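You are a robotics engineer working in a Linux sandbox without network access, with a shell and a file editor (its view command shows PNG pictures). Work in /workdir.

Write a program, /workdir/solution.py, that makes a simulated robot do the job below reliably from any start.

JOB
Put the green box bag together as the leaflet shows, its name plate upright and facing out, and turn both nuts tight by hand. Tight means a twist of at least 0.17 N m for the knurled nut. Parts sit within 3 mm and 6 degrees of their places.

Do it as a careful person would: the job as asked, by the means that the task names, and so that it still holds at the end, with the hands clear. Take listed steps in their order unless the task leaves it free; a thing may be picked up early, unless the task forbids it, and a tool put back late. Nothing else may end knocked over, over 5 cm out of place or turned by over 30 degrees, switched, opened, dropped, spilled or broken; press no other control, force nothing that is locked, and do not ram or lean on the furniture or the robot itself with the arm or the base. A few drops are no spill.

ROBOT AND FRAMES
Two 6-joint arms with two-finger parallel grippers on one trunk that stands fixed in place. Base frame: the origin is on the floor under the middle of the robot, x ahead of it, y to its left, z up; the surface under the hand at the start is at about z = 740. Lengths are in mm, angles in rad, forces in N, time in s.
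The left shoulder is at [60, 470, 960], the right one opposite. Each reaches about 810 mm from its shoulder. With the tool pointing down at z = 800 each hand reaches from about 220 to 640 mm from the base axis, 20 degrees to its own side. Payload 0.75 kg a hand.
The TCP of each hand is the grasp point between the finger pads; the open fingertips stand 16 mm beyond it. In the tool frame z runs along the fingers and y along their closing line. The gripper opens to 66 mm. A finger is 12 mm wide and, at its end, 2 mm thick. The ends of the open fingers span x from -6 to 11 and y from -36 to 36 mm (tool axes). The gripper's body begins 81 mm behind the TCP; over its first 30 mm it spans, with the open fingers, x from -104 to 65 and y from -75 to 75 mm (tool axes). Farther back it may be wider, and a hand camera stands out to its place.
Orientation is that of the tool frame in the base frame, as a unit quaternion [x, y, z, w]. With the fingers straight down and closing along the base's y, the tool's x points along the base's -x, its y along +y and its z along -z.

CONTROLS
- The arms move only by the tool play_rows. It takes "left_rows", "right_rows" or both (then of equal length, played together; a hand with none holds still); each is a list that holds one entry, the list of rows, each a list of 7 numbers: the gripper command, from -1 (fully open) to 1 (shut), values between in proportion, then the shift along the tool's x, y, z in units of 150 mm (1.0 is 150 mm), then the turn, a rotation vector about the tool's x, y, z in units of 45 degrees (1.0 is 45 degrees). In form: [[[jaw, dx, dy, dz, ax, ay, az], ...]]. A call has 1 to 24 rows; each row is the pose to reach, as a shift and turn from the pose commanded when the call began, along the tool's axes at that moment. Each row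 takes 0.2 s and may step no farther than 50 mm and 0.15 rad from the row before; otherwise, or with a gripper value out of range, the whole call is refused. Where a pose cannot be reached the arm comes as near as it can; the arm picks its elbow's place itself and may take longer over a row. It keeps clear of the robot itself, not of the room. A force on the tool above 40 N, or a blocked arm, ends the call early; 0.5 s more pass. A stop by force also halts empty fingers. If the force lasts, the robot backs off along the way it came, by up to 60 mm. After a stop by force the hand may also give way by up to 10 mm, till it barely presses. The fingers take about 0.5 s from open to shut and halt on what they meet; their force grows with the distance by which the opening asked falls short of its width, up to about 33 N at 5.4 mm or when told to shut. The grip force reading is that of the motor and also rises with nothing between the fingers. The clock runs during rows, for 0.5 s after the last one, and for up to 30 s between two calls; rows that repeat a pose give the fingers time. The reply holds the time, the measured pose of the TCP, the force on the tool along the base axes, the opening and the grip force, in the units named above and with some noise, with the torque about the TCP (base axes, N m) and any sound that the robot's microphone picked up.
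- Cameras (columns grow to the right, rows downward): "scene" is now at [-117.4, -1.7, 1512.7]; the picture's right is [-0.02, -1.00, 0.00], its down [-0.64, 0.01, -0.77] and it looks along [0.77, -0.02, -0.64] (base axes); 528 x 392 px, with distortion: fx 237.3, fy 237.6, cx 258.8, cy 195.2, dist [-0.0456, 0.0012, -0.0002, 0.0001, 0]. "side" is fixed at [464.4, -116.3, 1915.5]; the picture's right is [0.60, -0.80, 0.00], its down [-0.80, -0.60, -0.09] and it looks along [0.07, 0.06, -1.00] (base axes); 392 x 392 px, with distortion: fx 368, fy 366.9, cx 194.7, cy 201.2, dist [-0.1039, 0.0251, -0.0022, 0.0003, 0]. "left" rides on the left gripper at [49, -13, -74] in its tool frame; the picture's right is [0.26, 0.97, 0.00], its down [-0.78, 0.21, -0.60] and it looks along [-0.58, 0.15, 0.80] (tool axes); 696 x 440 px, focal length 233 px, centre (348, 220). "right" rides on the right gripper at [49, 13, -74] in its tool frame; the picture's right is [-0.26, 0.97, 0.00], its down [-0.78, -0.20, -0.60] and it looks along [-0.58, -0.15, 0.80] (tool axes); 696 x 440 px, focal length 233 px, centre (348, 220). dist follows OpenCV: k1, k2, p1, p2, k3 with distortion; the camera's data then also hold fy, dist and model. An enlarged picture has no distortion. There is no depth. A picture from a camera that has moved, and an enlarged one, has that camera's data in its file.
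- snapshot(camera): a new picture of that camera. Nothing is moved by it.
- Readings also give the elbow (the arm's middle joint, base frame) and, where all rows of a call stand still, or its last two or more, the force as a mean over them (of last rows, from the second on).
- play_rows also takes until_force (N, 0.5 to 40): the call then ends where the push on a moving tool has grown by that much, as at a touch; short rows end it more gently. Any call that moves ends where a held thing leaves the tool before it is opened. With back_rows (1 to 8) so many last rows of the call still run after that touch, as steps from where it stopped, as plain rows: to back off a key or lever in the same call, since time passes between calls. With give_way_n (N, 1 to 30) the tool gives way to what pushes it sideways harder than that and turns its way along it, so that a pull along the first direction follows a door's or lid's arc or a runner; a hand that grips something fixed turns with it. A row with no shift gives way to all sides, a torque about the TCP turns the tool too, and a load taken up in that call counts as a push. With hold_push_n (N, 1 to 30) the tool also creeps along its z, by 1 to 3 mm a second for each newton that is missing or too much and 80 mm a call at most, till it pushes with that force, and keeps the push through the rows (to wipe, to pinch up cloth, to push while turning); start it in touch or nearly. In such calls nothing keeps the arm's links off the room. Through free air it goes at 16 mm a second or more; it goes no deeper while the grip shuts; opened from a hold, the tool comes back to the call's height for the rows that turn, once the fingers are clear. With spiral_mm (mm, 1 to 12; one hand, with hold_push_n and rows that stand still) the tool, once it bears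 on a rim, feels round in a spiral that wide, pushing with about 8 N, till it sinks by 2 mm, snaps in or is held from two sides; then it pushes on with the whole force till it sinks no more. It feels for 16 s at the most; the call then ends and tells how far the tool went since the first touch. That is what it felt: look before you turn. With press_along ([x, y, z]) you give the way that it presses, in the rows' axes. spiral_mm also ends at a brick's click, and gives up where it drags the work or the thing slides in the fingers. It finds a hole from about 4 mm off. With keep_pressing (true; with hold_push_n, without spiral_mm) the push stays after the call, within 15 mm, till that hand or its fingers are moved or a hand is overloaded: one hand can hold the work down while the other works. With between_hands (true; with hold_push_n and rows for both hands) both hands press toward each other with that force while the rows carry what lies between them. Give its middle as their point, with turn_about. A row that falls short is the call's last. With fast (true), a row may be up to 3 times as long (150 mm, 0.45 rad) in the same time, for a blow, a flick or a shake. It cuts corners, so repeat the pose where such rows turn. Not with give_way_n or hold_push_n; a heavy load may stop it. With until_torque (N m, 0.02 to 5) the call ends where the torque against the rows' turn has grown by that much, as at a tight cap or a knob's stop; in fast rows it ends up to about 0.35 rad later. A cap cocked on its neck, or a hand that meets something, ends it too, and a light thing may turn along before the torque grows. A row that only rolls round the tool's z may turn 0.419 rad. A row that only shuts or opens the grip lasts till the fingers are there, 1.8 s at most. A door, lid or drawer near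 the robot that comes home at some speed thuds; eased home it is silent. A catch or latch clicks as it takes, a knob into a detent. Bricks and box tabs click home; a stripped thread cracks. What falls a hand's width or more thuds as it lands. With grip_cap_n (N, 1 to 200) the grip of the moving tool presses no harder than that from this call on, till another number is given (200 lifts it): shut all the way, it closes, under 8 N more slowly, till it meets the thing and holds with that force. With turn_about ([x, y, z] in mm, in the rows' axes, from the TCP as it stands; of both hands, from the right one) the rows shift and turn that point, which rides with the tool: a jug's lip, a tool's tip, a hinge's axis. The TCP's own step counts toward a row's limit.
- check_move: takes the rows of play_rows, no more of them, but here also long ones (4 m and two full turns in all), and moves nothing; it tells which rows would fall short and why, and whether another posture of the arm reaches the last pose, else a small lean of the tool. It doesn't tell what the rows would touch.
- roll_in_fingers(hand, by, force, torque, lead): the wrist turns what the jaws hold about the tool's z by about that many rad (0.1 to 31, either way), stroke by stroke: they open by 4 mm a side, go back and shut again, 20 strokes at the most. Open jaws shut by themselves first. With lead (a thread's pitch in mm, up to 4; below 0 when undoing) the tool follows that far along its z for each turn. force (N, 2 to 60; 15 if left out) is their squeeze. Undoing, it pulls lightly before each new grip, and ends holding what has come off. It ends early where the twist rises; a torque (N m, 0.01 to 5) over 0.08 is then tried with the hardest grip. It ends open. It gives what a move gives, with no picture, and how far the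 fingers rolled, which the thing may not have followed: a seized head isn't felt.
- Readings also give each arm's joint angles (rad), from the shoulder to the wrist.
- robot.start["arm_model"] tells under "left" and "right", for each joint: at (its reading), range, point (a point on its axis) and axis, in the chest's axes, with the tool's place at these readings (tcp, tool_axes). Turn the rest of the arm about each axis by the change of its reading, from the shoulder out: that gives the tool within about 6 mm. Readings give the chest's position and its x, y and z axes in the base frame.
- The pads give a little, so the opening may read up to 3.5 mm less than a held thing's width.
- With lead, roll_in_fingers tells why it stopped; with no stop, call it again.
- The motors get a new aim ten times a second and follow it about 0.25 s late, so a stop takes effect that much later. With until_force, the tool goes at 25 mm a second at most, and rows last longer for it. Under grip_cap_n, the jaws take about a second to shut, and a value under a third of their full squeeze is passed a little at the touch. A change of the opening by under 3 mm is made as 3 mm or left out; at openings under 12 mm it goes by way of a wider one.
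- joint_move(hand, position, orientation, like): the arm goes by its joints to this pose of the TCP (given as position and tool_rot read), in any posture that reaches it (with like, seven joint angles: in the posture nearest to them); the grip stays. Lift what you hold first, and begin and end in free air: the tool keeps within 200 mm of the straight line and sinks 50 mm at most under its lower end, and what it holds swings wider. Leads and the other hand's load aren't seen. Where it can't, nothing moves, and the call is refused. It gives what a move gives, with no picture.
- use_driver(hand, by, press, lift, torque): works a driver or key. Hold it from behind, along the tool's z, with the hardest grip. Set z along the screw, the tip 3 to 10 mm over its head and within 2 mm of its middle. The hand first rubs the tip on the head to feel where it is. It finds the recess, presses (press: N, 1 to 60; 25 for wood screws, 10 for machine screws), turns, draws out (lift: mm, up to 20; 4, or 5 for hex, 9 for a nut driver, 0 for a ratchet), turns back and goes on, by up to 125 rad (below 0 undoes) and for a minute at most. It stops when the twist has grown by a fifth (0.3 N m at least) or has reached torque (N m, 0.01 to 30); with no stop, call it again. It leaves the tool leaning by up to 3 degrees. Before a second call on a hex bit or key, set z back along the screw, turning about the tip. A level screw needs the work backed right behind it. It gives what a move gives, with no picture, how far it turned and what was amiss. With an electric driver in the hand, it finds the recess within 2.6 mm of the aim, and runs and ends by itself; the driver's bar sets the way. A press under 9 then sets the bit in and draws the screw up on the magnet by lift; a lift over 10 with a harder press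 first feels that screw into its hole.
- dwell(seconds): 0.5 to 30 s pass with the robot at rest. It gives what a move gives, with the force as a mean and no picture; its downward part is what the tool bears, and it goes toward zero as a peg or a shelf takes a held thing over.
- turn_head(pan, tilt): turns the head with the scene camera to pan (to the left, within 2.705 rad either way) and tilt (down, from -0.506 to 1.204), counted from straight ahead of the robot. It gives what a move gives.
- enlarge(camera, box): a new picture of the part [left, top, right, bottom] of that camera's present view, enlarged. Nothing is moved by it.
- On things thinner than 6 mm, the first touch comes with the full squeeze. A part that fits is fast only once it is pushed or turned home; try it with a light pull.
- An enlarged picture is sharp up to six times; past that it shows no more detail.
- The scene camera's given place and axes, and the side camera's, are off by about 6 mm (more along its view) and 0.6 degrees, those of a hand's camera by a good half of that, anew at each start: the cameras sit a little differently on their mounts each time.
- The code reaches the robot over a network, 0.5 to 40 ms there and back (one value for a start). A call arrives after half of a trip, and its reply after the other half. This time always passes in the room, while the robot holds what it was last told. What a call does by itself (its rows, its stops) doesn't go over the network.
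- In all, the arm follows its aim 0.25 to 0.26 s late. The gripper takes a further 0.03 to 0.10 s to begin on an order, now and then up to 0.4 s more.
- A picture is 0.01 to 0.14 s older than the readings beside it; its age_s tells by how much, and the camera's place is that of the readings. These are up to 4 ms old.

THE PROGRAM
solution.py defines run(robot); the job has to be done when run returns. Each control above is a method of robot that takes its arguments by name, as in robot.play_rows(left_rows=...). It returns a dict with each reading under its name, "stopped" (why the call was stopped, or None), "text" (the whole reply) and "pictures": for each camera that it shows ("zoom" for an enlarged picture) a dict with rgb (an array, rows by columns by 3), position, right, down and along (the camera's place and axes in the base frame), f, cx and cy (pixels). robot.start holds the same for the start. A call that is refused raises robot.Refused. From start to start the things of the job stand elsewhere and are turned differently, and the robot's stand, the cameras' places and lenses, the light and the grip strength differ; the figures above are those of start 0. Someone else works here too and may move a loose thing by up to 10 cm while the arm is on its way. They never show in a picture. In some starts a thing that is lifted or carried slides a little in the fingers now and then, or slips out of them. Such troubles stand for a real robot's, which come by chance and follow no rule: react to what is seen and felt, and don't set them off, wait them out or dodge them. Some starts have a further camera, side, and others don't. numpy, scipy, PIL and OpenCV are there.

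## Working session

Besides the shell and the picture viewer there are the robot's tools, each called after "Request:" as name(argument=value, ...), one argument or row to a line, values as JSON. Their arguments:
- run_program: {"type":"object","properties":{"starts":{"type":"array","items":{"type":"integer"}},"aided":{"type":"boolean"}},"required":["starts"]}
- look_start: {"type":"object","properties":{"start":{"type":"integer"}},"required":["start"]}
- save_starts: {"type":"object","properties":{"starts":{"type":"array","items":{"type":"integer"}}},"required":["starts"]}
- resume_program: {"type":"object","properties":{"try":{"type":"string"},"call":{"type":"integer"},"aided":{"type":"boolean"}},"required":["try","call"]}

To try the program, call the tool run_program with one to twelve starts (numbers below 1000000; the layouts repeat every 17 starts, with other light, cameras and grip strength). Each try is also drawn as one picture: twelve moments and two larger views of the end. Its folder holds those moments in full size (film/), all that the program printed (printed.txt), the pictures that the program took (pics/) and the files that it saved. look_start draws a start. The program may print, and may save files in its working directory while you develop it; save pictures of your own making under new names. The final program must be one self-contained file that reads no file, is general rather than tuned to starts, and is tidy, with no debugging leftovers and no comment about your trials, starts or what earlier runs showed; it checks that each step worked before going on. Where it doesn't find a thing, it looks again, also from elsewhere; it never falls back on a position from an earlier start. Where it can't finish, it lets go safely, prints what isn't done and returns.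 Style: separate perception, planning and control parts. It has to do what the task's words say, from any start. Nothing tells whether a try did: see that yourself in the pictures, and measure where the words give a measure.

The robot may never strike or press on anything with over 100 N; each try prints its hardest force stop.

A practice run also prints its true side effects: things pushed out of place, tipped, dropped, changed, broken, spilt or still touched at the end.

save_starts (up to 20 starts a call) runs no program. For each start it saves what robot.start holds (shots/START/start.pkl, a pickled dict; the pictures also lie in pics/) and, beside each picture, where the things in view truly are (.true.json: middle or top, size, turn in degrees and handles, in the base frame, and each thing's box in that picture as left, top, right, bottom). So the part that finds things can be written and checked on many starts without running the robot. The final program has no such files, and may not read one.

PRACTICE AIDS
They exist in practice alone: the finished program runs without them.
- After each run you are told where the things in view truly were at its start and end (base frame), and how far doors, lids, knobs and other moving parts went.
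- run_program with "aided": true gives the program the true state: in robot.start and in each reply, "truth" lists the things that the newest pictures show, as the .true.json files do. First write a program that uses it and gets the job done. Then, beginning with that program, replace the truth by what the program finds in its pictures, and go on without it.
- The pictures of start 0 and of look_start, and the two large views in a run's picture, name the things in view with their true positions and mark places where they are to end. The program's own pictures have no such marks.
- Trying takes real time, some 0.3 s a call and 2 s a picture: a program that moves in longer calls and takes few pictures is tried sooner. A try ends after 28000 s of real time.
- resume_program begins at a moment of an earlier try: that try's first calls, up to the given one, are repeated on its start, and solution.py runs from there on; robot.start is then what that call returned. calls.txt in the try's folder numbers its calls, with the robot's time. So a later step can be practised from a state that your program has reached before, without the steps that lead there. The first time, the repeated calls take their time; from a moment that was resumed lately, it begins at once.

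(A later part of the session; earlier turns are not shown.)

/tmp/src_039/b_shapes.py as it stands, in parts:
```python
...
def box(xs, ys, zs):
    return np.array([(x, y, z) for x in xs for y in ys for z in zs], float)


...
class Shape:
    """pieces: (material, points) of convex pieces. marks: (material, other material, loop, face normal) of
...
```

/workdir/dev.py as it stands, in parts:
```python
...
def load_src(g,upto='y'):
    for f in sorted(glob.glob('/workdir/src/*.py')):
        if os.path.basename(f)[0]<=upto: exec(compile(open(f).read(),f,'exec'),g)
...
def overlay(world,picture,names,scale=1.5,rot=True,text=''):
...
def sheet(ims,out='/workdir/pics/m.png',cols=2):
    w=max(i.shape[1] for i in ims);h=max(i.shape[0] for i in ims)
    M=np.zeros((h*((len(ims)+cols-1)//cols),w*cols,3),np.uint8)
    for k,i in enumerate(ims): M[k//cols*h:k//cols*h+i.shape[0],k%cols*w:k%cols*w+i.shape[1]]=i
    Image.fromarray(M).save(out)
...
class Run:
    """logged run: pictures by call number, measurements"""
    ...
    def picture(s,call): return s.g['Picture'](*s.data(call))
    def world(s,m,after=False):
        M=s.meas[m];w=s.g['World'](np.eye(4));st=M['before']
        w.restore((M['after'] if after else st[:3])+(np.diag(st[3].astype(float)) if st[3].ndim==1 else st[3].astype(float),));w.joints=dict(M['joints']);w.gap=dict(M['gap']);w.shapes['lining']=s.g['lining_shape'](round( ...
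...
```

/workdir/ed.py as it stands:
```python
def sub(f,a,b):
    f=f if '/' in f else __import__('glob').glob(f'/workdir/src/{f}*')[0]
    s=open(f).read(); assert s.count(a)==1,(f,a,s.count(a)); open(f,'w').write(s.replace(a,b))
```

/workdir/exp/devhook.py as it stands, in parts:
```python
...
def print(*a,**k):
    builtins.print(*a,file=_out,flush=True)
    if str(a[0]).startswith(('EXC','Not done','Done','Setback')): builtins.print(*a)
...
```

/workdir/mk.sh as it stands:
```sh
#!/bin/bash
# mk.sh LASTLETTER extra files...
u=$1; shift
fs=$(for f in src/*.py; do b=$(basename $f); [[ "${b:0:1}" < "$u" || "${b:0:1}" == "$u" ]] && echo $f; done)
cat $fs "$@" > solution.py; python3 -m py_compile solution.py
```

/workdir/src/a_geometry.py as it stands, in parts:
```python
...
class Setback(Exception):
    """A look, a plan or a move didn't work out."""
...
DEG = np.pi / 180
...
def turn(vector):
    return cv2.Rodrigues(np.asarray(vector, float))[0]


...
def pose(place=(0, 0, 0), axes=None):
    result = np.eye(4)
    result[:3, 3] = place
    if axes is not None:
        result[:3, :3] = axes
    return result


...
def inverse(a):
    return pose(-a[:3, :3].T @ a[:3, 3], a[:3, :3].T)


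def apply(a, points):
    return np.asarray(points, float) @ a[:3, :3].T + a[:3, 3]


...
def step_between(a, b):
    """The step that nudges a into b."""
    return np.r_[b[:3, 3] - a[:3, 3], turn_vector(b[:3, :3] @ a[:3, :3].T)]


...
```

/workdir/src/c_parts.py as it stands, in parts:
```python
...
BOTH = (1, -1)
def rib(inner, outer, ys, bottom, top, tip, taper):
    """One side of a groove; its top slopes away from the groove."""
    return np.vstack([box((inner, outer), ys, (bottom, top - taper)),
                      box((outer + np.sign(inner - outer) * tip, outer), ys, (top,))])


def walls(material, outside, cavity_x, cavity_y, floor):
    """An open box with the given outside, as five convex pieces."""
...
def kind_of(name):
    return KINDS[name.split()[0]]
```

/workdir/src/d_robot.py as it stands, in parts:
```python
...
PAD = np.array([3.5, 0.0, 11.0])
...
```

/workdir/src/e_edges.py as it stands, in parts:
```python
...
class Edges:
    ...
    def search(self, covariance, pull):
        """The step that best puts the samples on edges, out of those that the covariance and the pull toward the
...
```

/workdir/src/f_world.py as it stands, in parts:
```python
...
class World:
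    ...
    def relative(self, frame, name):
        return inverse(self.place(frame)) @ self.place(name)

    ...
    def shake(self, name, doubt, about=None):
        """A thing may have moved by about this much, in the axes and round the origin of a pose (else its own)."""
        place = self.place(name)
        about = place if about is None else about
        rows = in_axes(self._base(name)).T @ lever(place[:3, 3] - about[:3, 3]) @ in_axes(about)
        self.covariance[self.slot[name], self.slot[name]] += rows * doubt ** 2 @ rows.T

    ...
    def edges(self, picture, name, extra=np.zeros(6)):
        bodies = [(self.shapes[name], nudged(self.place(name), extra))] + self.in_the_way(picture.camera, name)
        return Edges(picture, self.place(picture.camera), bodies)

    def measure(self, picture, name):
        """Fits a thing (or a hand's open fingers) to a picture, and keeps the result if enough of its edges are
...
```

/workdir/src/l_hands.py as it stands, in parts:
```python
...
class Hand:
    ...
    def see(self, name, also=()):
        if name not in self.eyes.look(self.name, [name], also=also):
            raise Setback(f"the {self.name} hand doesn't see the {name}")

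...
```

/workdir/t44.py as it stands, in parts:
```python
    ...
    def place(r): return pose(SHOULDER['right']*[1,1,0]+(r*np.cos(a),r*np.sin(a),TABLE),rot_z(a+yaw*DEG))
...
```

```bash
cd /workdir && cat > e8.py <<'EOF'
from ed import sub
sub('a','''    """A look, a plan or a move didn't work out."""
''','''    """A look, a plan or a move didn't work out."""


class Bump(Setback):
    """An arm has met something that it didn't expect."""
''')
sub('l','''        """Tells whether the held part's pose can be trusted. The bag is too big to be seen by the hand that holds it."""
''','''        """Tells whether the held part's pose can be trusted. The bag is too big for the holding hand to see."""
''')
sub('l','''            with suppress(Setback):  # it has met the table early
''','''            with suppress(Bump):
''')
sub('k','''                reason = reply["stopped"] or "it doesn't follow"
                raise Setback(f"the {self.hand} arm was stopped: {'it met something' if 'limit' in reason else reason}")
''','''                reason = reply["stopped"] or "it doesn't follow"
                if "passed its limit" in reason:
                    raise Bump(f"the {self.hand} arm has met something")
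                raise Setback(f"the {self.hand} arm was stopped: {reason}")
''')
EOF
python3 e8.py && awk 'length>120{print FILENAME": "FNR}' src/*.py; ./mk.sh m exp/devhook.py && echo built; cat t38.py
```

```text
built
# sheet of name plates from the scene zooms of clean runs: python3 t38.py RUN
from dev import *
load_src(globals(),'h')
ims=[]
for d in sorted(glob.glob(f'runs/{sys.argv[1]}_*')):
    fs=sorted(glob.glob(d+'/pics/*_zoom.json'),key=lambda f:int(os.path.basename(f).split('_')[0]))
    best=None
    for f in fs[::-1]:
        j=json.load(open(f))
        if j['position'][2]>1400 and j['f']>900:
            im=np.array(Image.open(f[:-5]+'.png').convert('RGB'))
            if (im.astype(int).sum(2)<110)[:im.shape[0]*2//3].mean()<0.25: best=f,im;break
    if not best: print(d,'none');continue
    f,im=best;h,w=im.shape[:2]
    im=cv2.resize(im[int(h*.42):int(h*.92),int(w*.27):int(w*.73)],None,fx=1.7,fy=1.7,interpolation=cv2.INTER_CUBIC)
    cv2.putText(im,d[-3:]+' '+os.path.basename(f)[:4],(4,14),0,.5,(255,255,0),1);ims.append(im)
sheet(ims,cols=4 if len(ims)>9 else 3)
```

```bash
cd /workdir && ls runs/056_start501 runs/056_start501/film; cat t36.py
```

```text
runs/056_start501:
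calls.txt
dev.pkl
film
film.png
log.txt
pics
printed.txt
solution.py

runs/056_start501/film:
00_0s.png
01_46s.png
02_97s.png
03_170s.png
04_279s.png
05_434s.png
06_597s.png
07_781s.png
08_973s.png
09_1201s.png
10_1485s.png
11_1742s.png
from dev import *
load_src(globals(),'i');ims=[]
for run in sorted(glob.glob(f'runs/{sys.argv[1]}_*')):
    R=Run(os.path.basename(run),globals())
    k=[k for k,M in enumerate(R.meas) if M['name']=='washer 2' and M['before'][2].get('washer 2')=='bag' and R.data(M['call'])[0]=='scene'][0]
    w=R.world(k,True);cam,d=R.data(R.meas[k]['call']);p=Picture(cam,d)
    px=p.pixels(w.place('scene camera'),apply(w.place('bag')@SEATS['plate'],[(-32,-2,36),(32,-2,36),(32,-2,-4),(-32,-2,-4)])).astype(np.float32)
    H=cv2.getPerspectiveTransform(px,np.float32([(0,0),(256,0),(256,160),(0,160)]))
    im=cv2.warpPerspective(d['rgb'][...,:3],H,(256,160),flags=cv2.INTER_CUBIC);im=np.clip(im*(150/np.percentile(im[60:110,50:200],90)),0,255).astype(np.uint8)
    cv2.putText(im,run.split('_')[1],(4,14),0,.5,(255,255,255),1);ims.append(im)
sheet(ims,cols=5)
```

```bash
cd /workdir && python3 t36.py 056 2>&1 | tail -3; cp pics/m.png pics/plates056.png; tail -5 runs/056_start501/log.txt | cut -c1-200; ls runs/056_start501/pics | tail -12
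```

```text
    k=[k for k,M in enumerate(R.meas) if M['name']=='washer 2' and M['before'][2].get('washer 2')=='bag' and R.data(M['call'])[0]=='scene'][0]
      ~~~~~~~~~~~~~~~~~~~~~~~~~~~~~~~~~~~~~~~~~~~~~~~~~~~~~~~~~~~~~~~~~~~~~~~~~~~~~~~~~~~~~~~~~~~~~~~~~~~~~~~~~~~~~~~~~~~~~~~~~~~~~~~~~~~~~^^^
IndexError: list index out of range
   m504 c933 right f807 rim 0.91 -0.0 0.2 -0.2 0.1 -0.0 -0.1
 _take_anew c925-934 1s nut 0.3 in hand [ 3.79  0.12 21.07] gap 24.1 bag [262.27  -4.38] -87.0
 _turn_firmly c925-958 1s in hand [10.08 -2.51 19.39] gap 23.5 0 5 8 7 3 9 6 9 0 18 15 13 10 11 16 26 28 22 33 31 28 32 30 35
== tighten c907-972 2s ('nut 2',) t=2652 clock 1741.8 [ 0.2  -0.56  0.27 -0.03 -0.06 -0.  ]
Done: the bag is put together, and both nuts are tight
972_zoom.json
972_zoom.png
973_zoom.json
973_zoom.png
977_zoom.json
977_zoom.png
985_zoom.json
985_zoom.png
992_zoom.json
992_zoom.png
997_zoom.json
997_zoom.png
```

Request:
run_program(
  starts=[508],
)

```text
start 508: the program ran to its end; ended at 1663 s after 915 calls; force stops 0; side effects: none; picture: runs/057_start508/film.png
truly, at the start (base frame, mm): bag lining middle [662.0, 196.0, 788.0], turned -114.0 degrees; divider middle [522.0, 273.0, 791.0], turned -89.0 degrees; divider middle [523.0, 205.0, 791.0], turned -89.0 degrees; mirror panel middle [524.0, 133.0, 790.0], turned -89.0 degrees; name plate middle [525.0, 65.0, 762.0], turned -89.0 degrees; bag rim middle [527.0, -430.0, 757.0], turned -101.0 degrees; bag handle middle [719.0, -292.0, 776.0], turned 95.0 degrees; leather washer middle [415.0, -333.0, 744.0], turned 83.0 degrees; leather washer middle [622.0, -272.0, 744.0], turned 6.0 degrees; knurled nut middle [384.0, 9.0, 751.0], turned -146.0 degrees; knurled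 nut middle [447.0, 30.0, 751.0], turned 64.0 degrees; box bag middle [516.0, -150.0, 807.0], turned -90.0 degrees; peg board middle [500.0, 935.0, 747.0], turned -90.0 degrees; rim rest middle [527.0, -430.0, 747.0], turned -101.0 degrees; panel holder middle [523.0, 171.0, 752.0], turned -89.0 degrees
truly, at the end (base frame, mm): bag lining middle [264.0, 9.0, 797.0], turned -81.0 degrees; divider middle [259.0, 42.0, 798.0], turned 9.0 degrees; divider middle [269.0, -26.0, 798.0], turned 9.0 degrees; mirror panel middle [264.0, 8.0, 797.0], turned -82.0 degrees; name plate middle [227.0, 2.0, 825.0], turned -81.0 degrees; bag rim middle [264.0, 9.0, 847.0], turned -81.0 degrees; bag handle middle [264.0, 8.0, 887.0], turned 99.0 degrees; leather washer middle [278.0, -86.0, 860.0], turned -102.0 degrees; leather washer middle [250.0, 102.0, 860.0], turned 19.0 degrees; knurled nut middle [279.0, -85.0, 876.0], turned 73.0 degrees; knurled nut middle [250.0, 103.0, 876.0], turned -67.0 degrees
Setback: the right hand doesn't see the bag
Done: the bag is put together, and both nuts are tight
```

```bash
cd /workdir; ls runs | tail -3; grep -n "Setback\|STOP\|take \|set_down" runs/057_start508/log.txt | cut -c1-170 | head -40; sed -n '/m7[0-9] \|m8[0-9] \|m9[0-9] /p' runs/057_start508/log.txt | cut -c1-100
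```

```text
056_start509
056_start510
057_start508
82: take c36-47 1s bag right lean 0 gap 27.0 off [-0.19 -0.   -0.56  0.    0.19 -0.  ]
87: set_down c47-54 1s right F [0.1, 0.1, -1.9]
108: take c63-77 2s lining left lean 25 gap 1.4 off [-0.58 -0.07 -1.87 -0.08 -1.09 -0.1 ]
121: set_down c77-84 4s left F [0.6, 0.7, -0.7]
128: take c90-103 1s lining left lean 0 gap 49.8 off [-0.52  0.57 -0.75 -0.26 -0.08 -0.02]
168: take c143-155 0s divider 1 left lean 0 gap 9.8 off [ 2.33  0.26 -0.1  -0.01  0.3  -0.2 ]
215: take c183-200 0s divider 2 left lean 0 gap 9.8 off [ 2.08  0.68 -0.9  -0.29  0.39 -0.24]
285: take c265-278 1s mirror left lean 0 gap 3.8 off [ 0.82  0.33 -2.08 -0.2   0.51 -0.27]
345: take c318-332 0s plate left lean 15 gap 2.9 off [ 1.25 -0.13 -0.4   0.67  0.13 -0.18]
386: take c356-368 0s rim right lean 0 gap 18.9 off [-0.71 -0.2  -0.77  0.45  0.27 -0.11]
415: take c389-401 0s handle right lean 5 gap 14.4 off [-0.22 -0.32 -1.55 -0.24 -0.16 -0.38]
419: set_down c401-410 1s right F [0.0, 0.9, -1.6]
426: take c416-429 0s handle right lean 0 gap 13.3 off [ 0.09 -0.81 -1.24  0.61 -0.    0.09]
452: take c451-463 0s washer 1 right lean 15 gap 23.5 off [-0.84  0.04 -1.1  -0.07 -0.12  0.02]
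456: set_down c463-471 0s right F [2.2, 1.2, -1.6]
463: take c477-490 0s washer 1 left lean 20 gap 23.7 off [-0.44  0.01 -0.08 -0.08  0.2   0.04]
491: take c513-526 0s washer 2 right lean 0 gap 23.7 off [-0.99  0.01  0.01 -0.04 -0.3  -0.02]
532: take c553-569 0s nut 1 left lean 0 gap 22.2 off [-0.41 -0.15 -1.67  0.12 -0.2   0.01]
579:  STOP 637 play_rows stopped in row 17 (left hand): the torque grew by the amount asked; the commanded pose is now the measured one
593: take c649-667 0s nut 2 right lean 0 gap 23.5 off [-2.45 -0.02 -0.98  0.31 -0.36 -0.01]
616:Setback: the right hand doesn't see the bag
666:  STOP 763 play_rows stopped in row 14 (right hand): the torque grew by the amount asked; the commanded pose is now the measured one
   m70 c40 right f396 bag 0.72 0.5 0.2 0.5 0.2 0.1 -0.0
   m71 c40 right f396 bag 0.73 0.5 0.1 0.5 0.2 0.1 -0.1
   m72 c40 right f396 bag 0.73 0.5 0.1 0.5 0.2 0.1 -0.1
   m73 c44 right f392 bag 0.65 0.0 -0.0 0.2 0.1 0.0 -0.0
   m74 c44 right f392 bag 0.66 0.1 -0.1 0.2 0.1 0.0 -0.1
   m75 c44 right f392 bag 0.66 0.1 -0.1 0.2 0.1 0.0 -0.1
   m76 c54 right f378 bag 0.68 0.3 -0.0 -1.5 0.2 -0.1 0.2
   m77 c54 right f378 bag 0.67 0.3 -0.0 -1.5 0.2 -0.1 0.2
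   m78 c54 right f378 bag 0.68 0.3 -0.0 -1.6 0.2 -0.1 0.2
   m79 c60 scene f1545 bag 0.83 -0.6 -0.9 0.8 -0.0 0.1 0.1
   m80 c63 scene f1545 bag 0.82 -0.0 -0.1 0.2 0.1 0.0 0.0
   m81 c67 left f418 lining 0.88 2.5 4.8 0.3 -0.1 -0.3 0.4
   m82 c73 left f407 lining 0.85 -0.1 -0.1 0.6 -0.1 -0.0 0.0
   m83 c77 left f319 lining 0.64 -0.1 0.9 1.7 -1.0 -0.0 0.1
   m84 c77 left f319 lining 0.64 -0.1 0.9 1.8 -1.0 -0.0 0.1
   m85 c77 left f319 lining 0.65 -0.1 1.0 1.9 -1.1 -0.0 0.1
   m86 c77 left f319 lining 0.59 -0.0 -30.5 4.1 -21.3 0.4 -0.1
   m87 c77 left f319 lining 0.66 -0.1 29.9 7.7 20.9 -0.1 0.1
   m88 c77 left f319 lining 0.53 0.0 0.0 0.0 0.0 0.0 0.0
   m89 c77 left f319 lining 0.15 0.0 0.0 0.0 0.0 0.0 0.0
   m90 c77 left f319 lining 0.52 0.0 0.0 0.0 0.0 0.0 0.0
   m91 c77 left f319 lining 0.11 0.0 0.0 0.0 0.0 0.0 0.0
   m92 c77 left f319 lining 0.58 -4.1 20.4 -9.5 16.6 1.5 -2.0
   m93 c77 left f319 lining 0.23 0.0 0.0 0.0 0.0 0.0 0.0
   m94 c79 left f336 lining 0.46 0.0 0.0 0.0 0.0 0.0 0.0
   m95 c79 left f336 lining 0.54 0.0 0.0 0.0 0.0 0.0 0.0
   m96 c79 left f336 lining 0.56 -0.4 -0.8 -3.6 -1.2 0.2 0.1
   m97 c79 left f336 lining 0.58 -0.4 -33.7 -1.1 -21.9 0.5 -0.1
   m98 c79 left f336 lining 0.58 -0.2 29.9 -1.2 22.1 0.4 0.0
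   m99 c79 left f336 lining 0.27 0.0 0.0 0.0 0.0 0.0 0.0
```

View /workdir/runs/056_start501/film.png

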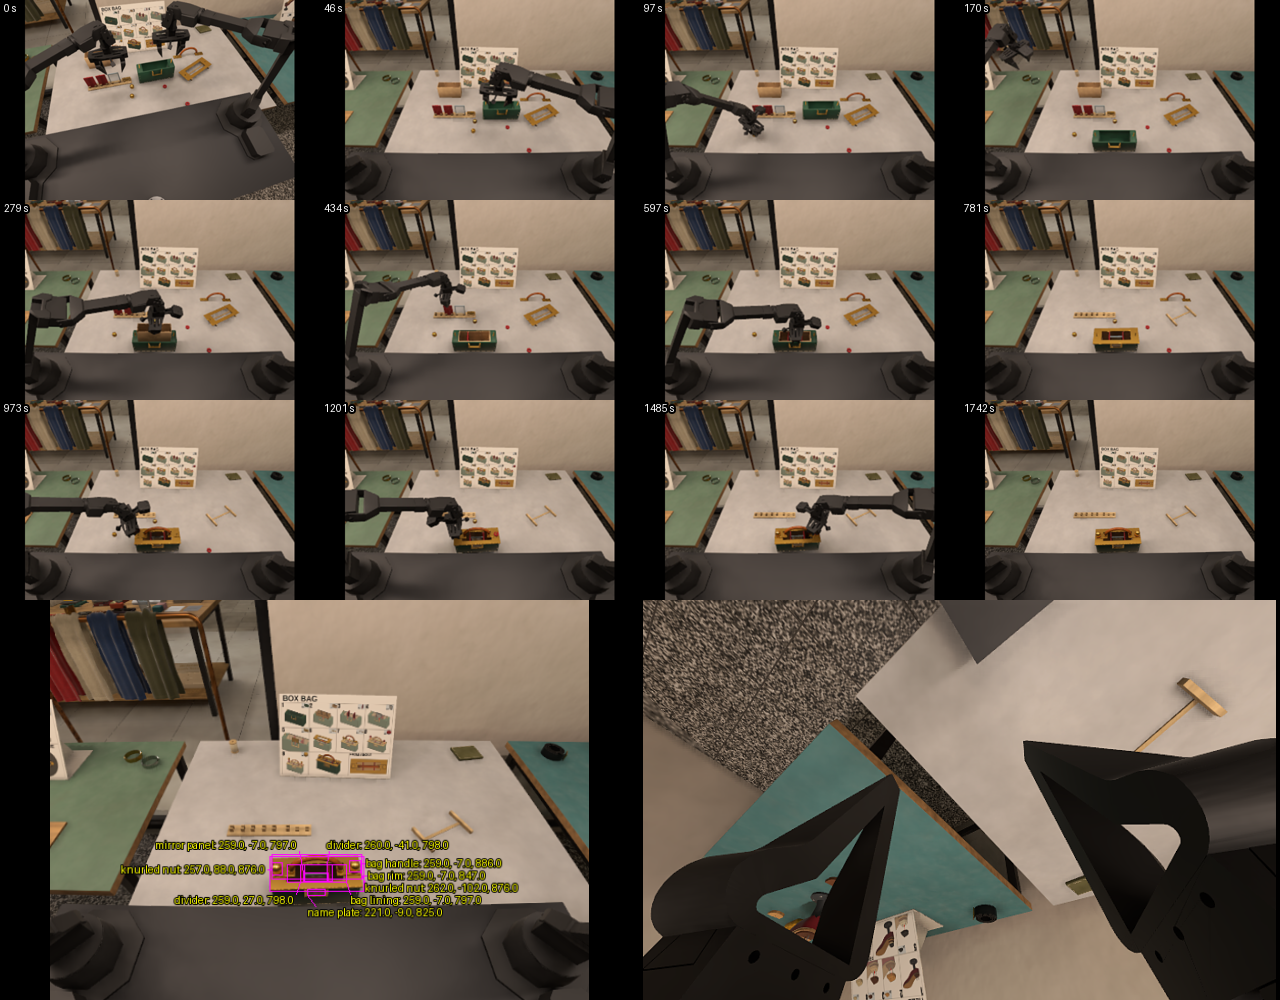

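```bash
cd /workdir && cat > t48.py <<'EOF'
from dev import *
load_src(globals(),'i')
R=Run('057_start508',globals());ims=[]
for c,m in ((77,83),(79,94)):
  P=R.picture(c);res=[]
  for droop in (-20,-15,-10,-5,0,5,10,15,20):
    w=R.world(m);about=w.place('left')@pose(PAD);a=w.relative('left','lining')
    w.local['lining']=pose(PAD,turn(np.array([droop*DEG,0,0])))@pose(-PAD)@w.local['lining']
    w.shake('lining',np.array([3,1,3,.05,.05,.03]),about);s=w.measure(P,'lining');b=w.relative('left','lining')
    D=pose(-PAD)@b@inverse(a)@pose(PAD)
    low=apply(w.place('lining'),kind_of('lining').shape.hull)[:,2]
    print(c,droop,round(s or 0,2),int(w.edges(P,'lining').extent),step_between(np.eye(4),D)*[1,1,1,57.3,57.3,57.3],round(low.min()));res.append((s or 0,droop,w))
  ims.append(overlay([r for r in res if r[1]==0][0][2],P,['lining'],.9));ims.append(overlay(max(res,key=lambda r:r[0])[2],P,['lining'],.9))
sheet(ims,cols=2)
EOF
python3 t48.py; sed -n 40,60p src/c_parts.py; sed -n 180,190p src/c_parts.py
```

```text
77 -20 0.36 693 [  0.   0.  -0. -20.  -0.   0.] 767
77 -15 0.41 831 [  0.   0.  -0. -15.  -0.  -0.] 766
77 -10 0.65 1853 [ 1.79 -0.25 -4.12 -0.18 -1.61 -0.12] 767
77 -5 0.64 1907 [ 1.33 -0.11 -2.56 -0.06 -1.05 -0.08] 766
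77 0 0.64 1900 [ 1.33 -0.13 -2.67 -0.05 -1.07 -0.08] 766
77 5 0.58 2048 [-0.16  0.56  1.33  0.39  0.51 -0.17] 762
77 10 0.59 2036 [-0.3   0.64  1.69  0.47  0.66 -0.18] 761
77 15 0.57 2056 [-0.4   0.94  1.73  0.72  0.78 -0.18] 761
77 20 0.27 1927 [ 0.  0.  0. 20.  0. -0.] 719
79 -20 0.36 670 [  0.   0.  -0. -20.  -0.   0.] 778
79 -15 0.4 804 [  0.   0.  -0. -15.  -0.   0.] 777
79 -10 0.57 2146 [ 1.91 -0.07  2.77  0.11 -1.16 -0.15] 770
79 -5 0.55 2136 [ 1.93 -0.08  2.63  0.2  -1.18 -0.13] 770
79 0 0.55 2010 [ 0.  0. -0.  0.  0.  0.] 774
79 5 0.58 2247 [ 0.96  0.37  6.78  0.48  0.05 -0.12] 766
79 10 0.42 2316 [ 0.  0. -0. 10.  0.  0.] 750
79 15 0.42 2161 [ 0.  0. -0. 15.  0.  0.] 739
79 20 0.43 2020 [ 0.  0. -0. 20.  0.  0.] 729


# Too little light gets this deep into the bag to show any edges.
SHADE = Shape([("black", box((-79, 79), (-30, 30), (10, 82)))], grain=50)


@lru_cache(None)
def lining_shape(width=61):
    """A grip across the lining squashes it to a smaller width."""
    pieces = walls("tan", box((-79.5, 79.5), (-30.5, 30.5), (0, 96)), 76.5, 27.5, 3)
    pieces += [("tan", rib(x + k * 2.9, x + k * 6, (s * 24.5, s * 27.5), 3, 94.6, 1.15, 4.7))
               for x in (33.85, -33.85) for k in BOTH for s in BOTH]
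    return Shape([(material, points * [1, width / 61, 1]) for material, points in pieces],
                 trust=lambda p: (p[:, 2] > 70) | (np.abs(p[:, 0]) > 79) | (np.abs(p[:, 1]) > width / 2 - 0.5))


def divider_shape():
    return Shape([("red", box((-27.1, 27.1), (-2.4, 2.4), (0, 90)))]
                 + [("red", rib(k * 3, k * 6.2, (s * 2.4, s * 5.6), 0, 90, 1.1, 4.3)) for k in BOTH for s in BOTH])


ON_FACE, ON_END, TOPSY = rot_x(90 * DEG), rot_y(90 * DEG), rot_x(180 * DEG)
KINDS = {
    "bag": Kind(bag_shape(), [Pinch((s * STUD_X, 0, 92), X, 30) for s in BOTH], tumbles=(ON_FACE, ON_FACE.T)),
    "lining": Kind(lining_shape(), [Pinch((0, 0, 86), Y, 61, soft=True), Pinch((0, 0, 12), Y, 61, UP, 1, False, True)]
                   + [Pinch((x, s * 29, z), Y, 3, cost=1 + abs(x) / 8, steady=False)
                      for s in BOTH for x, z in ((0, 78), (51, 85), (-51, 85))]
                   + [Pinch((s * 78, y, z), X, 3, cost=2 + abs(y) / 4, steady=False)
                      for s in BOTH for y, z in ((0, 78), (8, 84), (-8, 84))], REVERSIBLE, (ON_FACE, ON_END, TOPSY)),
    "divider": Kind(divider_shape(), [Pinch((0, 0, 80), Y, 12)] + panel_pinches(54.2, 4.8, 90, 80), REVERSIBLE,
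                    (ON_FACE, ON_END), is_flat=True),
    "mirror": Kind(mirror_shape(), [Pinch((0, 0, 78), Y, 4.9)] + panel_pinches(61.8, 4.9, 88, 78), REVERSIBLE,
```

View /workdir/pics/m.png

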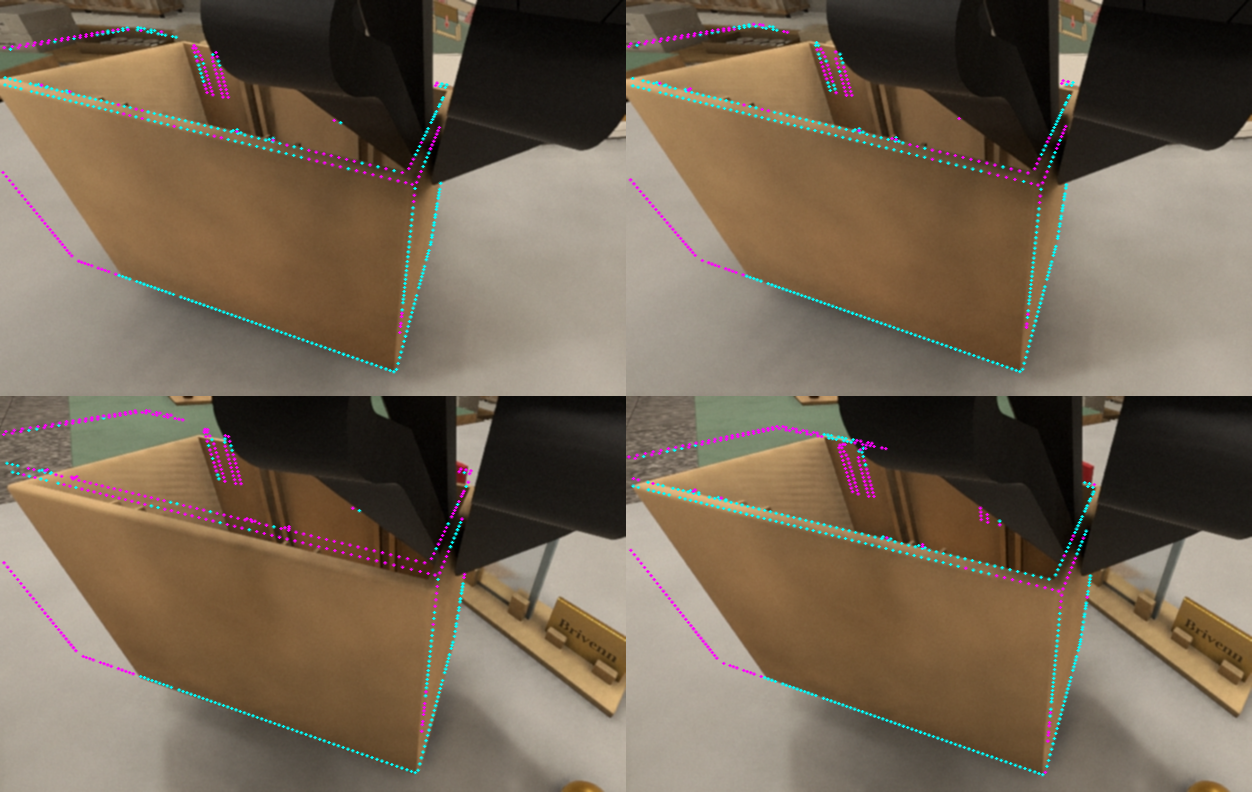

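```bash
cd /workdir && cat > t49.py <<'EOF'
from dev import *
load_src(globals(),'i')
import re
def scaled(axis,k,at):
    pieces = walls("tan", box((-79.5, 79.5), (-30.5, 30.5), (0, 96)), 76.5, 27.5, 3)
    pieces += [("tan", rib(x + q * 2.9, x + q * 6, (s * 24.5, s * 27.5), 3, 94.6, 1.15, 4.7)) for x in (33.85, -33.85) for q in BOTH for s in BOTH]
    S=np.ones(3);S[axis]=k
    lim=np.array([79,30,0])
    def trust(p):
        p=(p-at)/S+at
        return (p[:, 2] > 70) | (np.abs(p[:, 0]) > 79) | (np.abs(p[:, 1]) > 30)
    return Shape([(m,(p-at)*S+at) for m,p in pieces],trust=trust)
for d in sorted(glob.glob('runs/0[345]*')):
    if not os.path.exists(d+'/log.txt') or not os.path.exists(d+'/dev.pkl'): continue
    L=[l for l in open(d+'/log.txt') if l.startswith(' take') and ' lining ' in l and float(l.split('gap')[1].split()[0])<6]
    if not L: continue
    R=Run(d[5:],globals())
    for l in L:
        c=int(re.search(r'c\d+-(\d+)',l).group(1))
        ms=[k for k,M in enumerate(R.meas) if M['call']==c and M['name']=='lining']
        if not ms: continue
        P=R.picture(c);out=[]
        w=R.world(ms[0]);h=w.parent['lining'];T=w.relative('lining',h);axis=int(np.abs(T[:3,1]).argmax());at=apply(T,PAD)
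        for k in (1,.9,.85,.8,.75,.7,.65):
            w=R.world(ms[0]);w.shapes['lining']=scaled(axis,k,at);out.append(f"{k}:{w.measure(P,'lining') or 0:.2f}")
        gf=[r.get(h+'_grip_force') for _,_,r in R.log[:c+1] if h+'_grip_force' in r][-1]
        print(d[5:],c,'axis',axis,at.round(),'gap',l.split('gap')[1].split()[0],'F',gf,' '.join(out),flush=True)
EOF
timeout 550 python3 t49.py
```

```text
030_start8 579 axis 0 [78.  1. 77.] gap 1.5 F 32.8 1:0.64 0.9:0.69 0.85:0.87 0.8:0.81 0.75:0.73 0.7:0.71 0.65:0.69
032_start2 161 axis 1 [ -0. -29.  78.] gap 1.4 F 32.7 1:0.71 0.9:0.86 0.85:0.91 0.8:0.94 0.75:0.84 0.7:0.51 0.65:0.47
034_start0 78 axis 0 [78. -1. 80.] gap 1.5 F 33.0 1:0.58 0.9:0.60 0.85:0.76 0.8:0.71 0.75:0.66 0.7:0.59 0.65:0.55
034_start11 106 axis 0 [-78.  -0.  78.] gap 1.5 F 33.4 1:0.81 0.9:0.85 0.85:0.73 0.8:0.83 0.75:0.74 0.7:0.82 0.65:0.75
038_start23 107 axis 0 [78. -1. 79.] gap 1.5 F 33.3 1:0.76 0.9:0.87 0.85:0.93 0.8:0.88 0.75:0.73 0.7:0.70 0.65:0.73
038_start25 106 axis 0 [78.  0. 79.] gap 1.5 F 32.5 1:0.66 0.9:0.82 0.85:0.88 0.8:0.74 0.75:0.72 0.7:0.69 0.65:0.70
038_start28 102 axis 0 [-78.  -1.  79.] gap 1.6 F 31.0 1:0.79 0.9:0.86 0.85:0.91 0.8:0.83 0.75:0.84 0.7:0.81 0.65:0.67
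039_start32 83 axis 0 [78.  0. 79.] gap 1.5 F 32.5 1:0.54 0.9:0.58 0.85:0.64 0.8:0.65 0.75:0.55 0.7:0.54 0.65:0.50
039_start34 77 axis 0 [78. -0. 79.] gap 1.4 F 33.0 1:0.68 0.9:0.72 0.85:0.80 0.8:0.78 0.75:0.76 0.7:0.65 0.65:0.61
039_start36 124 axis 0 [78. -1. 78.] gap 1.5 F 33.1 1:0.60 0.9:0.80 0.85:0.81 0.8:0.77 0.75:0.67 0.7:0.67 0.65:0.73
039_start45 109 axis 0 [-78.  -1.  79.] gap 1.6 F 32.6 1:0.82 0.9:0.86 0.85:0.89 0.8:0.86 0.75:0.87 0.7:0.86 0.65:0.65
040_start108 104 axis 0 [78. -1. 80.] gap 1.5 F 33.0 1:0.70 0.9:0.72 0.85:0.83 0.8:0.81 0.75:0.72 0.7:0.69 0.65:0.69
040_start110 110 axis 0 [78.  1. 78.] gap 1.6 F 24.3 1:0.66 0.9:0.65 0.85:0.86 0.8:0.86 0.75:0.72 0.7:0.70 0.65:0.70
040_start113 103 axis 0 [-78.  -1.  78.] gap 1.6 F 31.7 1:0.79 0.9:0.86 0.85:0.91 0.8:0.86 0.75:0.85 0.7:0.70 0.65:0.64
052_start406 77 axis 0 [78. -1. 80.] gap 1.5 F 21.9 1:0.52 0.9:0.57 0.85:0.60 0.8:0.66 0.75:0.59 0.7:0.57 0.65:0.54
052_start408 83 axis 0 [78. -1. 80.] gap 1.5 F 21.1 1:0.63 0.9:0.65 0.85:0.67 0.8:0.77 0.75:0.66 0.7:0.63 0.65:0.57
056_start501 107 axis 0 [78. -1. 80.] gap 1.7 F 28.9 1:0.67 0.9:0.86 0.85:0.89 0.8:0.70 0.75:0.71 0.7:0.70 0.65:0.66
056_start510 77 axis 0 [78. -1. 79.] gap 1.6 F 26.1 1:0.61 0.9:0.67 0.85:0.65 0.8:0.74 0.75:0.70 0.7:0.62 0.65:0.60
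057_start508 77 axis 0 [-78.   0.  79.] gap 1.4 F 33.0 1:0.64 0.9:0.63 0.85:0.78 0.8:0.71 0.75:0.58 0.7:0.56 0.65:0.53
```

```bash
cd /workdir; grep -n "shapes\[\|\.shapes\|lining_shape\|\.bodies(\|steady\b\|\.soft" src/*.py exp/devhook.py dev.py | cut -c1-190; sed -n 1,95p src/f_world.py | grep -n "shapes" ; sed -n 1,70p src/i_planning.py
```

```text
src/c_parts.py:47:def lining_shape(width=61):
src/c_parts.py:131:    along inward; steady: good enough to fit the part with; soft: the faces give under a squeeze."""
src/c_parts.py:133:    def __init__(self, point, across, width, inward=(0, 0, -1), cost=0.0, steady=True, soft=False):
src/c_parts.py:136:        self.width, self.cost, self.steady, self.soft = width, cost, steady, soft
src/c_parts.py:183:    "lining": Kind(lining_shape(), [Pinch((0, 0, 86), Y, 61, soft=True), Pinch((0, 0, 12), Y, 61, UP, 1, False, True)]
src/c_parts.py:184:                   + [Pinch((x, s * 29, z), Y, 3, cost=1 + abs(x) / 8, steady=False)
src/c_parts.py:186:                   + [Pinch((s * 78, y, z), X, 3, cost=2 + abs(y) / 4, steady=False)
src/c_parts.py:194:    "rim": Kind(rim_shape(), [Pinch((x, s * 34.5, 5.5), Y, 19, cost=abs(x) / 12, steady=not x)
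src/c_parts.py:196:                + [Pinch((s * 92.2, 0, 5.5), X, 39.5, cost=2, steady=False) for s in BOTH], REVERSIBLE, is_flat=True),
src/c_parts.py:201:                                                    for pinch in round_pinches(z, inward, cost=1, steady=False)],
src/f_world.py:44:        self.shapes = {name: kind_of(name).shape for name in THINGS} | {hand: OPEN_FINGERS for hand in HANDS}
src/f_world.py:218:        return [(self.shapes[name], self.place(name)) for name in names]
src/f_world.py:222:        bodies = self.bodies([thing for thing in self.things() if thing != name]) + [(BASE_PLATE, np.eye(4))]
src/f_world.py:234:        bodies = [(self.shapes[name], nudged(self.place(name), extra))] + self.in_the_way(picture.camera, name)
src/g_search.py:74:        self.views = [Sorted(picture, world.place(picture.camera), world.bodies(known)) for picture in pictures]
src/h_eyes.py:44:        return np.vstack([apply(place, shape.cloud) for shape, place in self.world.bodies(names)])
src/h_eyes.py:141:        return name != "mirror" and Overview(pictures, self.world, others).score(self.world.bodies([name])) < 0.22
src/i_planning.py:22:        bodies = world.bodies([name for name in world.things()
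src/j_plans.py:173:        return grip.pinch.steady and (self.name not in NUTS or (slant(nut) < 4.5 * DEG and norm(nut[:2, 3]) < 3.5))
src/j_plans.py:334:    spots, bodies = circle(*point, 0.6 * radius, 12), world.bodies(world.things()) + [(BASE_PLATE, np.eye(4))]
src/j_plans.py:368:    away, crown = -np.sign(world.relative("handle", nut)[0, 3]), next(p for p in KINDS["handle"].pinches if p.steady)
src/l_hands.py:46:        return max(grip.width - 4.5 - 10 * grip.pinch.soft, 1) < self.arm.gap < grip.width + 2.5
src/l_hands.py:75:        if grip.pinch.soft:
src/l_hands.py:76:            self.world.shapes[part] = lining_shape(round(2 * self.arm.gap + 2) / 2)
src/l_hands.py:112:        self.arm.shut(GENTLE_GRIP if grip.pinch.soft else FULL_GRIP)
src/l_hands.py:124:        self.world.shapes[self.part], self.part = kind_of(self.part).shape, None
exp/devhook.py:29:        MEAS.append(dict(call=Tap.N,name=name,share=share,before=before[:3]+(np.diag(before[3]).astype(np.float32),),after=self.snapshot()[:3],joints=j,gap=g,lw=float(self.
dev.py:48:        w.restore((M['after'] if after else st[:3])+(np.diag(st[3].astype(float)) if st[3].ndim==1 else st[3].astype(float),));w.joints=dict(M['joints']);w.gap=dict(M['gap']);w.sha
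44:        self.shapes = {name: kind_of(name).shape for name in THINGS} | {hand: OPEN_FINGERS for hand in HANDS}


# =============================================================================
# Planning: keeping clear of things
# =============================================================================

CLEARANCE = 24.0
BACK_OF_TABLE = np.array([(780, y, z) for y in range(-350, 351, 10) for z in range(740, 1001, 20)], float)


def room_at_base(points):
    """How far the nearest of some points is in front of the robot's base plate, or above it."""
    return np.maximum(points[:, 0] - BASE_PLATE.high[0], points[:, 2] - BASE_PLATE.high[2]).min()


class Surroundings:
    """What one arm must keep clear of, as points."""

    def __init__(self, world, hand, leave_out=(), other_rolls=(0.0,)):
        self.world, self.hand = world, hand
        self.held = [(kind_of(name).shape, world.relative(hand, name)) for name in world.riding_on(hand)]
        bodies = world.bodies([name for name in world.things()
                               if name not in leave_out and name not in world.riding_on(hand)])
        tool = world.place(other(hand))
        bodies += arm_bodies(other(hand), world.joints[other(hand)], tool)[1:] + finger_bodies(tool, WIDEST)
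        bodies += [(HAND_BODY, tool @ pose(axes=rot_z(roll))) for roll in other_rolls]
        self.things = np.vstack([apply(place, shape.cloud) for shape, place in bodies] + [BACK_OF_TABLE])
        self.solids = [(shape, inverse(place)) for shape, place in bodies]

    def _distance(self, bodies, points, within):
        for shape, place in bodies:
            middle, radius = apply(place, (shape.low + shape.high) / 2), norm(shape.high - shape.low) / 2
            near = points[(np.abs(points - middle) < radius + within).all(1)]
            within = shape.distance(apply(inverse(place), near), within)
        return within

    def finger_room(self, tool, gap):
        fingers = finger_bodies(tool, gap)
        corners = np.vstack([apply(place, finger.hull) for finger, place in fingers])
        return min(self._distance(fingers, self.things, 30.0), room_at_base(corners))

    def cuts_in(self, points):
        """Whether any of the points is well inside a thing, or below the table."""
        return points[:, 2].min() < TABLE - 1.5 or any(
            shape.distance(apply(back, points), -1.0) < -1 for shape, back in self.solids
            if norm(apply(back, points[0]) - shape.middle) < norm(shape.high - shape.middle) + 90)

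    def body_room(self, tool, q):
        """Room round the hand's body and the forearm; the robot's base plate asks for more than things do."""
        bodies = arm_bodies(self.hand, q, tool)[:2]
        corners = apply(tool, HAND_BODY.points)
        return min(self._distance(bodies, self.things, 40.0), corners[:, 2].min() - TABLE, room_at_base(corners) - 5)

    def load_room(self, tool):
        return self._distance([(shape, tool @ local) for shape, local in self.held], self.things, 40.0)

    def cost(self, tool, gap, finger_room=2.0):
        """What speaks against having the tool here; infinite if it can't be."""
        q = self.world.joints_for(self.hand, tool)
        in_joints = room_in_joints(q)
        if in_joints < 0 or apply(tool, HAND_BODY.points)[:, 2].min() < TABLE + 7:
            return np.inf
        fingers = self.finger_room(tool, gap)
        body = self.body_room(tool, q) if fingers >= finger_room else 0
        if body < 7 or self.cuts_in(apply(tool, fingertips(gap))):
            return np.inf
        strain = 6 * max(0.25 - in_joints, 0) + 80 * max(q[1] - 1.15, 0) + 0.05 * abs(q[5])
        return strain + max(25 - body, 0) / 8 + max(6 - fingers, 0) / 8

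    def reaches(self, tool):
```

```bash
cd /workdir && sed -n 1,178p src/b_shapes.py
```

```text
# =============================================================================
# Models: shapes made of convex pieces, and their edges
# =============================================================================

# Typical colour, and whether faces that look up are reliably the brighter ones.
MATERIALS = {
    "table": ((185, 172, 160), False), "green": ((42, 78, 52), True), "red": ((135, 24, 32), True),
    "brass": ((160, 112, 38), False), "tan": ((165, 122, 80), True), "steel": ((105, 120, 125), True),
    "glass": ((175, 170, 165), False), "amber": ((165, 78, 28), False), "black": ((30, 28, 28), False),
    "hole": ((70, 50, 25), False),
}
MATERIAL = {name: i for i, name in enumerate(MATERIALS)}


def tone(rgb):
    """Two log colour ratios and the log brightness: differences in them don't depend on the light."""
    r, g, b = np.moveaxis(np.log(np.maximum(np.asarray(rgb, np.float32), 0) + 8), -1, 0)
    return np.stack([r - g, g - b, (r + g + b) / 3], -1)


TONES = tone([colour for colour, _ in MATERIALS.values()])
MATTE = np.array([matte for _, matte in MATERIALS.values()])


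def box(xs, ys, zs):
    return np.array([(x, y, z) for x in xs for y in ys for z in zs], float)


def rounded_box(xs, ys, zs, radius):
    arc = np.linspace(0, np.pi / 2, 5)
    ball = np.array([(np.cos(a) * np.cos(b), np.sin(a) * np.cos(b), np.sin(b)) for a in arc for b in arc[:-1]]
                    + [(0, 0, 1)])
    low, high = np.min([xs, ys, zs], 1), np.max([xs, ys, zs], 1)
    core = (high - low) / 2 - radius
    return np.vstack([(low + high) / 2 + sign * (core + radius * ball) for sign in box(*[(-1, 1)] * 3)])


def circle(x, y, z, radius, sides=32):
    a = np.arange(sides) * 2 * np.pi / sides
    return np.c_[x + radius * np.cos(a), y + radius * np.sin(a), np.full(sides, z)]


def lathe(x, y, profile, sides=32):
    return np.vstack([circle(x, y, z, radius, sides) for radius, z in profile])


def mirrored(points, x=1, y=1):
    return points * np.array([x, y, 1])


def meets_box(eye, rays, low, high):
    t1, t2 = (low - eye) / rays, (high - eye) / rays
    return np.maximum(np.minimum(t1, t2).max(1), 0) < np.maximum(t1, t2).min(1)


class Shape:
    """pieces: (material, points) of convex pieces. marks: (material, other material, loop, face normal) of
    outlines on a flat face, running anticlockwise round the first material. trust tells which points on the
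    edges are modelled well enough to measure by."""

    def __init__(self, pieces, marks=(), grain=2.0, trust=None):
        self.points = np.vstack([p for _, p in pieces] + [m[2] for m in marks])
        self.materials = [MATERIAL[m] for m, _ in pieces]
        self.low, self.high = self.points.min(0), self.points.max(0)
        self.planes, self.bounds, self.corners = [], [], []
        edges, first = [], 0
        for piece, (material, points) in enumerate(pieces):
            hull = ConvexHull(points)
            self.planes.append(hull.equations[np.unique(hull.equations.round(4), axis=0, return_index=True)[1]])
            self.bounds.append((points.min(0), points.max(0)))
            self.corners.append(points[hull.vertices])
            for face, corners in enumerate(hull.simplices):
                for k, other in enumerate(hull.neighbors[face]):
                    a, b = hull.equations[face, :3], hull.equations[other, :3]
                    if other > face and a @ b < 0.9999:
                        edges.append((*(np.delete(corners, k) + first), *a, *b, MATERIAL[material], -1, piece))
            first += len(points)
        for material, other, loop, normal in marks:
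            for k in range(len(loop)):
                edges.append((first + k, first + (k + 1) % len(loop), *normal, *normal,
                              MATERIAL[material], MATERIAL[other], -1))
            first += len(loop)
        self._cut(np.array(edges), grain)
        self.cloud = self.at[np.unique((self.at / 3.5).round(), axis=0, return_index=True)[1]]
        self.trusted = np.ones(len(self.at), bool) if trust is None else trust(self.at)
        self.middle = (self.low + self.high) / 2
        self.hull = self.points[ConvexHull(self.points).vertices]

    def _cut(self, edges, grain):
        """Cuts the edges into short bits and leaves out those where two pieces join."""
        ends = edges[:, :2].astype(int)
        lengths = norm(self.points[ends[:, 1]] - self.points[ends[:, 0]])
        counts = np.ceil(lengths / grain).astype(int)
        index = np.repeat(np.arange(len(edges)), counts)
        share = np.concatenate([(np.arange(n) + 0.5) / n for n in counts])
        a, b = self.points[ends[index, 0]], self.points[ends[index, 1]]
        at, n1, n2 = a + share[:, None] * (b - a), edges[index, 2:5], edges[index, 5:8]
        beside = unit(n2 - n1 * np.sum(n1 * n2, 1)[:, None]), unit(n1 - n2 * np.sum(n1 * n2, 1)[:, None])
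        free = ~(self.contains(at + 0.2 * n2 - 0.05 * beside[1]) | self.contains(at + 0.2 * n1 - 0.05 * beside[0]))
        index = index[free]
        self.at, self.along, self.n1, self.n2 = at[free], unit(b - a)[free], n1[free], n2[free]
        self.length = (lengths / counts)[index]
        self.inner, self.outer, self.piece = edges[index, 8:].astype(int).T
        self.sharp = np.sum(self.n1 * self.n2, 1) < 0.8

    def skin(self, count):
        """Points spread evenly over the faces that look out into the open, with their normals (the longer, the more
        area a point stands for) and materials."""
        hulls = [ConvexHull(corners) for corners in self.corners]
        faces = np.vstack([hull.points[hull.simplices] for hull in hulls])
        normals = np.vstack([hull.equations[:, :3] for hull in hulls])
        materials = np.repeat(self.materials, [len(hull.simplices) for hull in hulls])
        areas = norm(np.cross(faces[:, 1] - faces[:, 0], faces[:, 2] - faces[:, 0]))
        rng = np.random.default_rng(0)
        face = rng.choice(len(faces), 30 * count, p=areas / areas.sum())
        points = np.sum(faces[face] * rng.dirichlet(np.ones(3), len(face))[..., None], 1)
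        shut_in = np.any([self.contains(points + way * normals[face]) for way in (0.3, *range(2, 160, 2))], 0)
        points, normals, materials = points[~shut_in], normals[face[~shut_in]], materials[face[~shut_in]]
        gaps, nearest, picked = np.full(len(points), np.inf), np.zeros(len(points), int), []
        for k in range(count):
            picked.append(gaps.argmax())
            apart = norm(points - points[picked[-1]]) + 20 * norm(normals - normals[picked[-1]])
            gaps, nearest = np.minimum(gaps, apart), np.where(apart < gaps, k, nearest)
        shares = np.bincount(nearest) * count / len(points)
        return points[picked], normals[picked] * shares[:, None], materials[picked]

    def contains(self, points):
        inside = np.zeros(len(points), bool)
        for planes, (low, high) in zip(self.planes, self.bounds):
            near = np.flatnonzero(((points > low) & (points < high)).all(1))
            inside[near] |= (points[near] @ planes[:, :3].T + planes[:, 3]).max(1) < 0
        return inside

    def distance(self, points, within=40.0):
        """How far the nearest of the points is from the shape (a little short of that near its corners)."""
        least = within
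        for planes, (low, high) in zip(self.planes, self.bounds):
            near = points[((points > low - least) & (points < high + least)).all(1)]
            if len(near):
                least = min(least, (near @ planes[:, :3].T + planes[:, 3]).max(1).min())
        return least

    def cast(self, eye, rays, skip=-1):
        """Where eye + t * ray first meets the shape, but for each ray's piece to skip: t, material and normal."""
        first, material, normal = np.full(len(rays), np.inf), np.zeros(len(rays), int), np.zeros((len(rays), 3))
        rays = np.where(np.abs(rays) < 1e-9, 1e-9, rays)
        if not meets_box(eye, rays, self.low, self.high).any():
            return first, material, normal
        for piece, (planes, bounds, stuff) in enumerate(zip(self.planes, self.bounds, self.materials)):
            near = np.flatnonzero(meets_box(eye, rays, *bounds) & (skip != piece))
            if not len(near):
                continue
            rate = rays[near] @ planes[:, :3].T
            t = -(planes[:, :3] @ eye + planes[:, 3]) / np.where(np.abs(rate) < 1e-9, 1e-9, rate)
            entries = np.where(rate <= -1e-9, t, -np.inf)
            enter, leave = entries.max(1), np.where(rate > -1e-9, t, np.inf).min(1)
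            hit = (enter < leave) & (enter > 0) & (enter < first[near])
            first[near[hit]], material[near[hit]] = enter[hit], stuff
            normal[near[hit]] = planes[entries[hit].argmax(1), :3]
        return first, material, normal

    def edges_seen_from(self, eye):
        """Bits of outline, crease and mark that face the eye; with each the normal of its nearer face, the way
        across it that leads off that face, and whether it is outline."""
        view = unit(eye - self.at)
        c1, c2 = np.sum(self.n1 * view, 1), np.sum(self.n2 * view, 1)
        outline = c1 * c2 < 0
        mark = self.outer >= 0
        index = np.flatnonzero((outline | ((np.minimum(c1, c2) > 0.08) & (self.sharp | mark))) & self.trusted)
        swap = (c2 > c1)[index, None]
        near, far = np.where(swap, self.n2[index], self.n1[index]), np.where(swap, self.n1[index], self.n2[index])
        off = np.cross(self.along[index], near)
        off *= np.where(mark[index] | (np.sum(off * far, 1) > 0), 1, -1)[:, None]
        across = unit(np.cross(self.along[index], view[index]))
        across *= np.sign(np.sum(across * off, 1))[:, None]
        return index, near, far, across, outline[index]
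```

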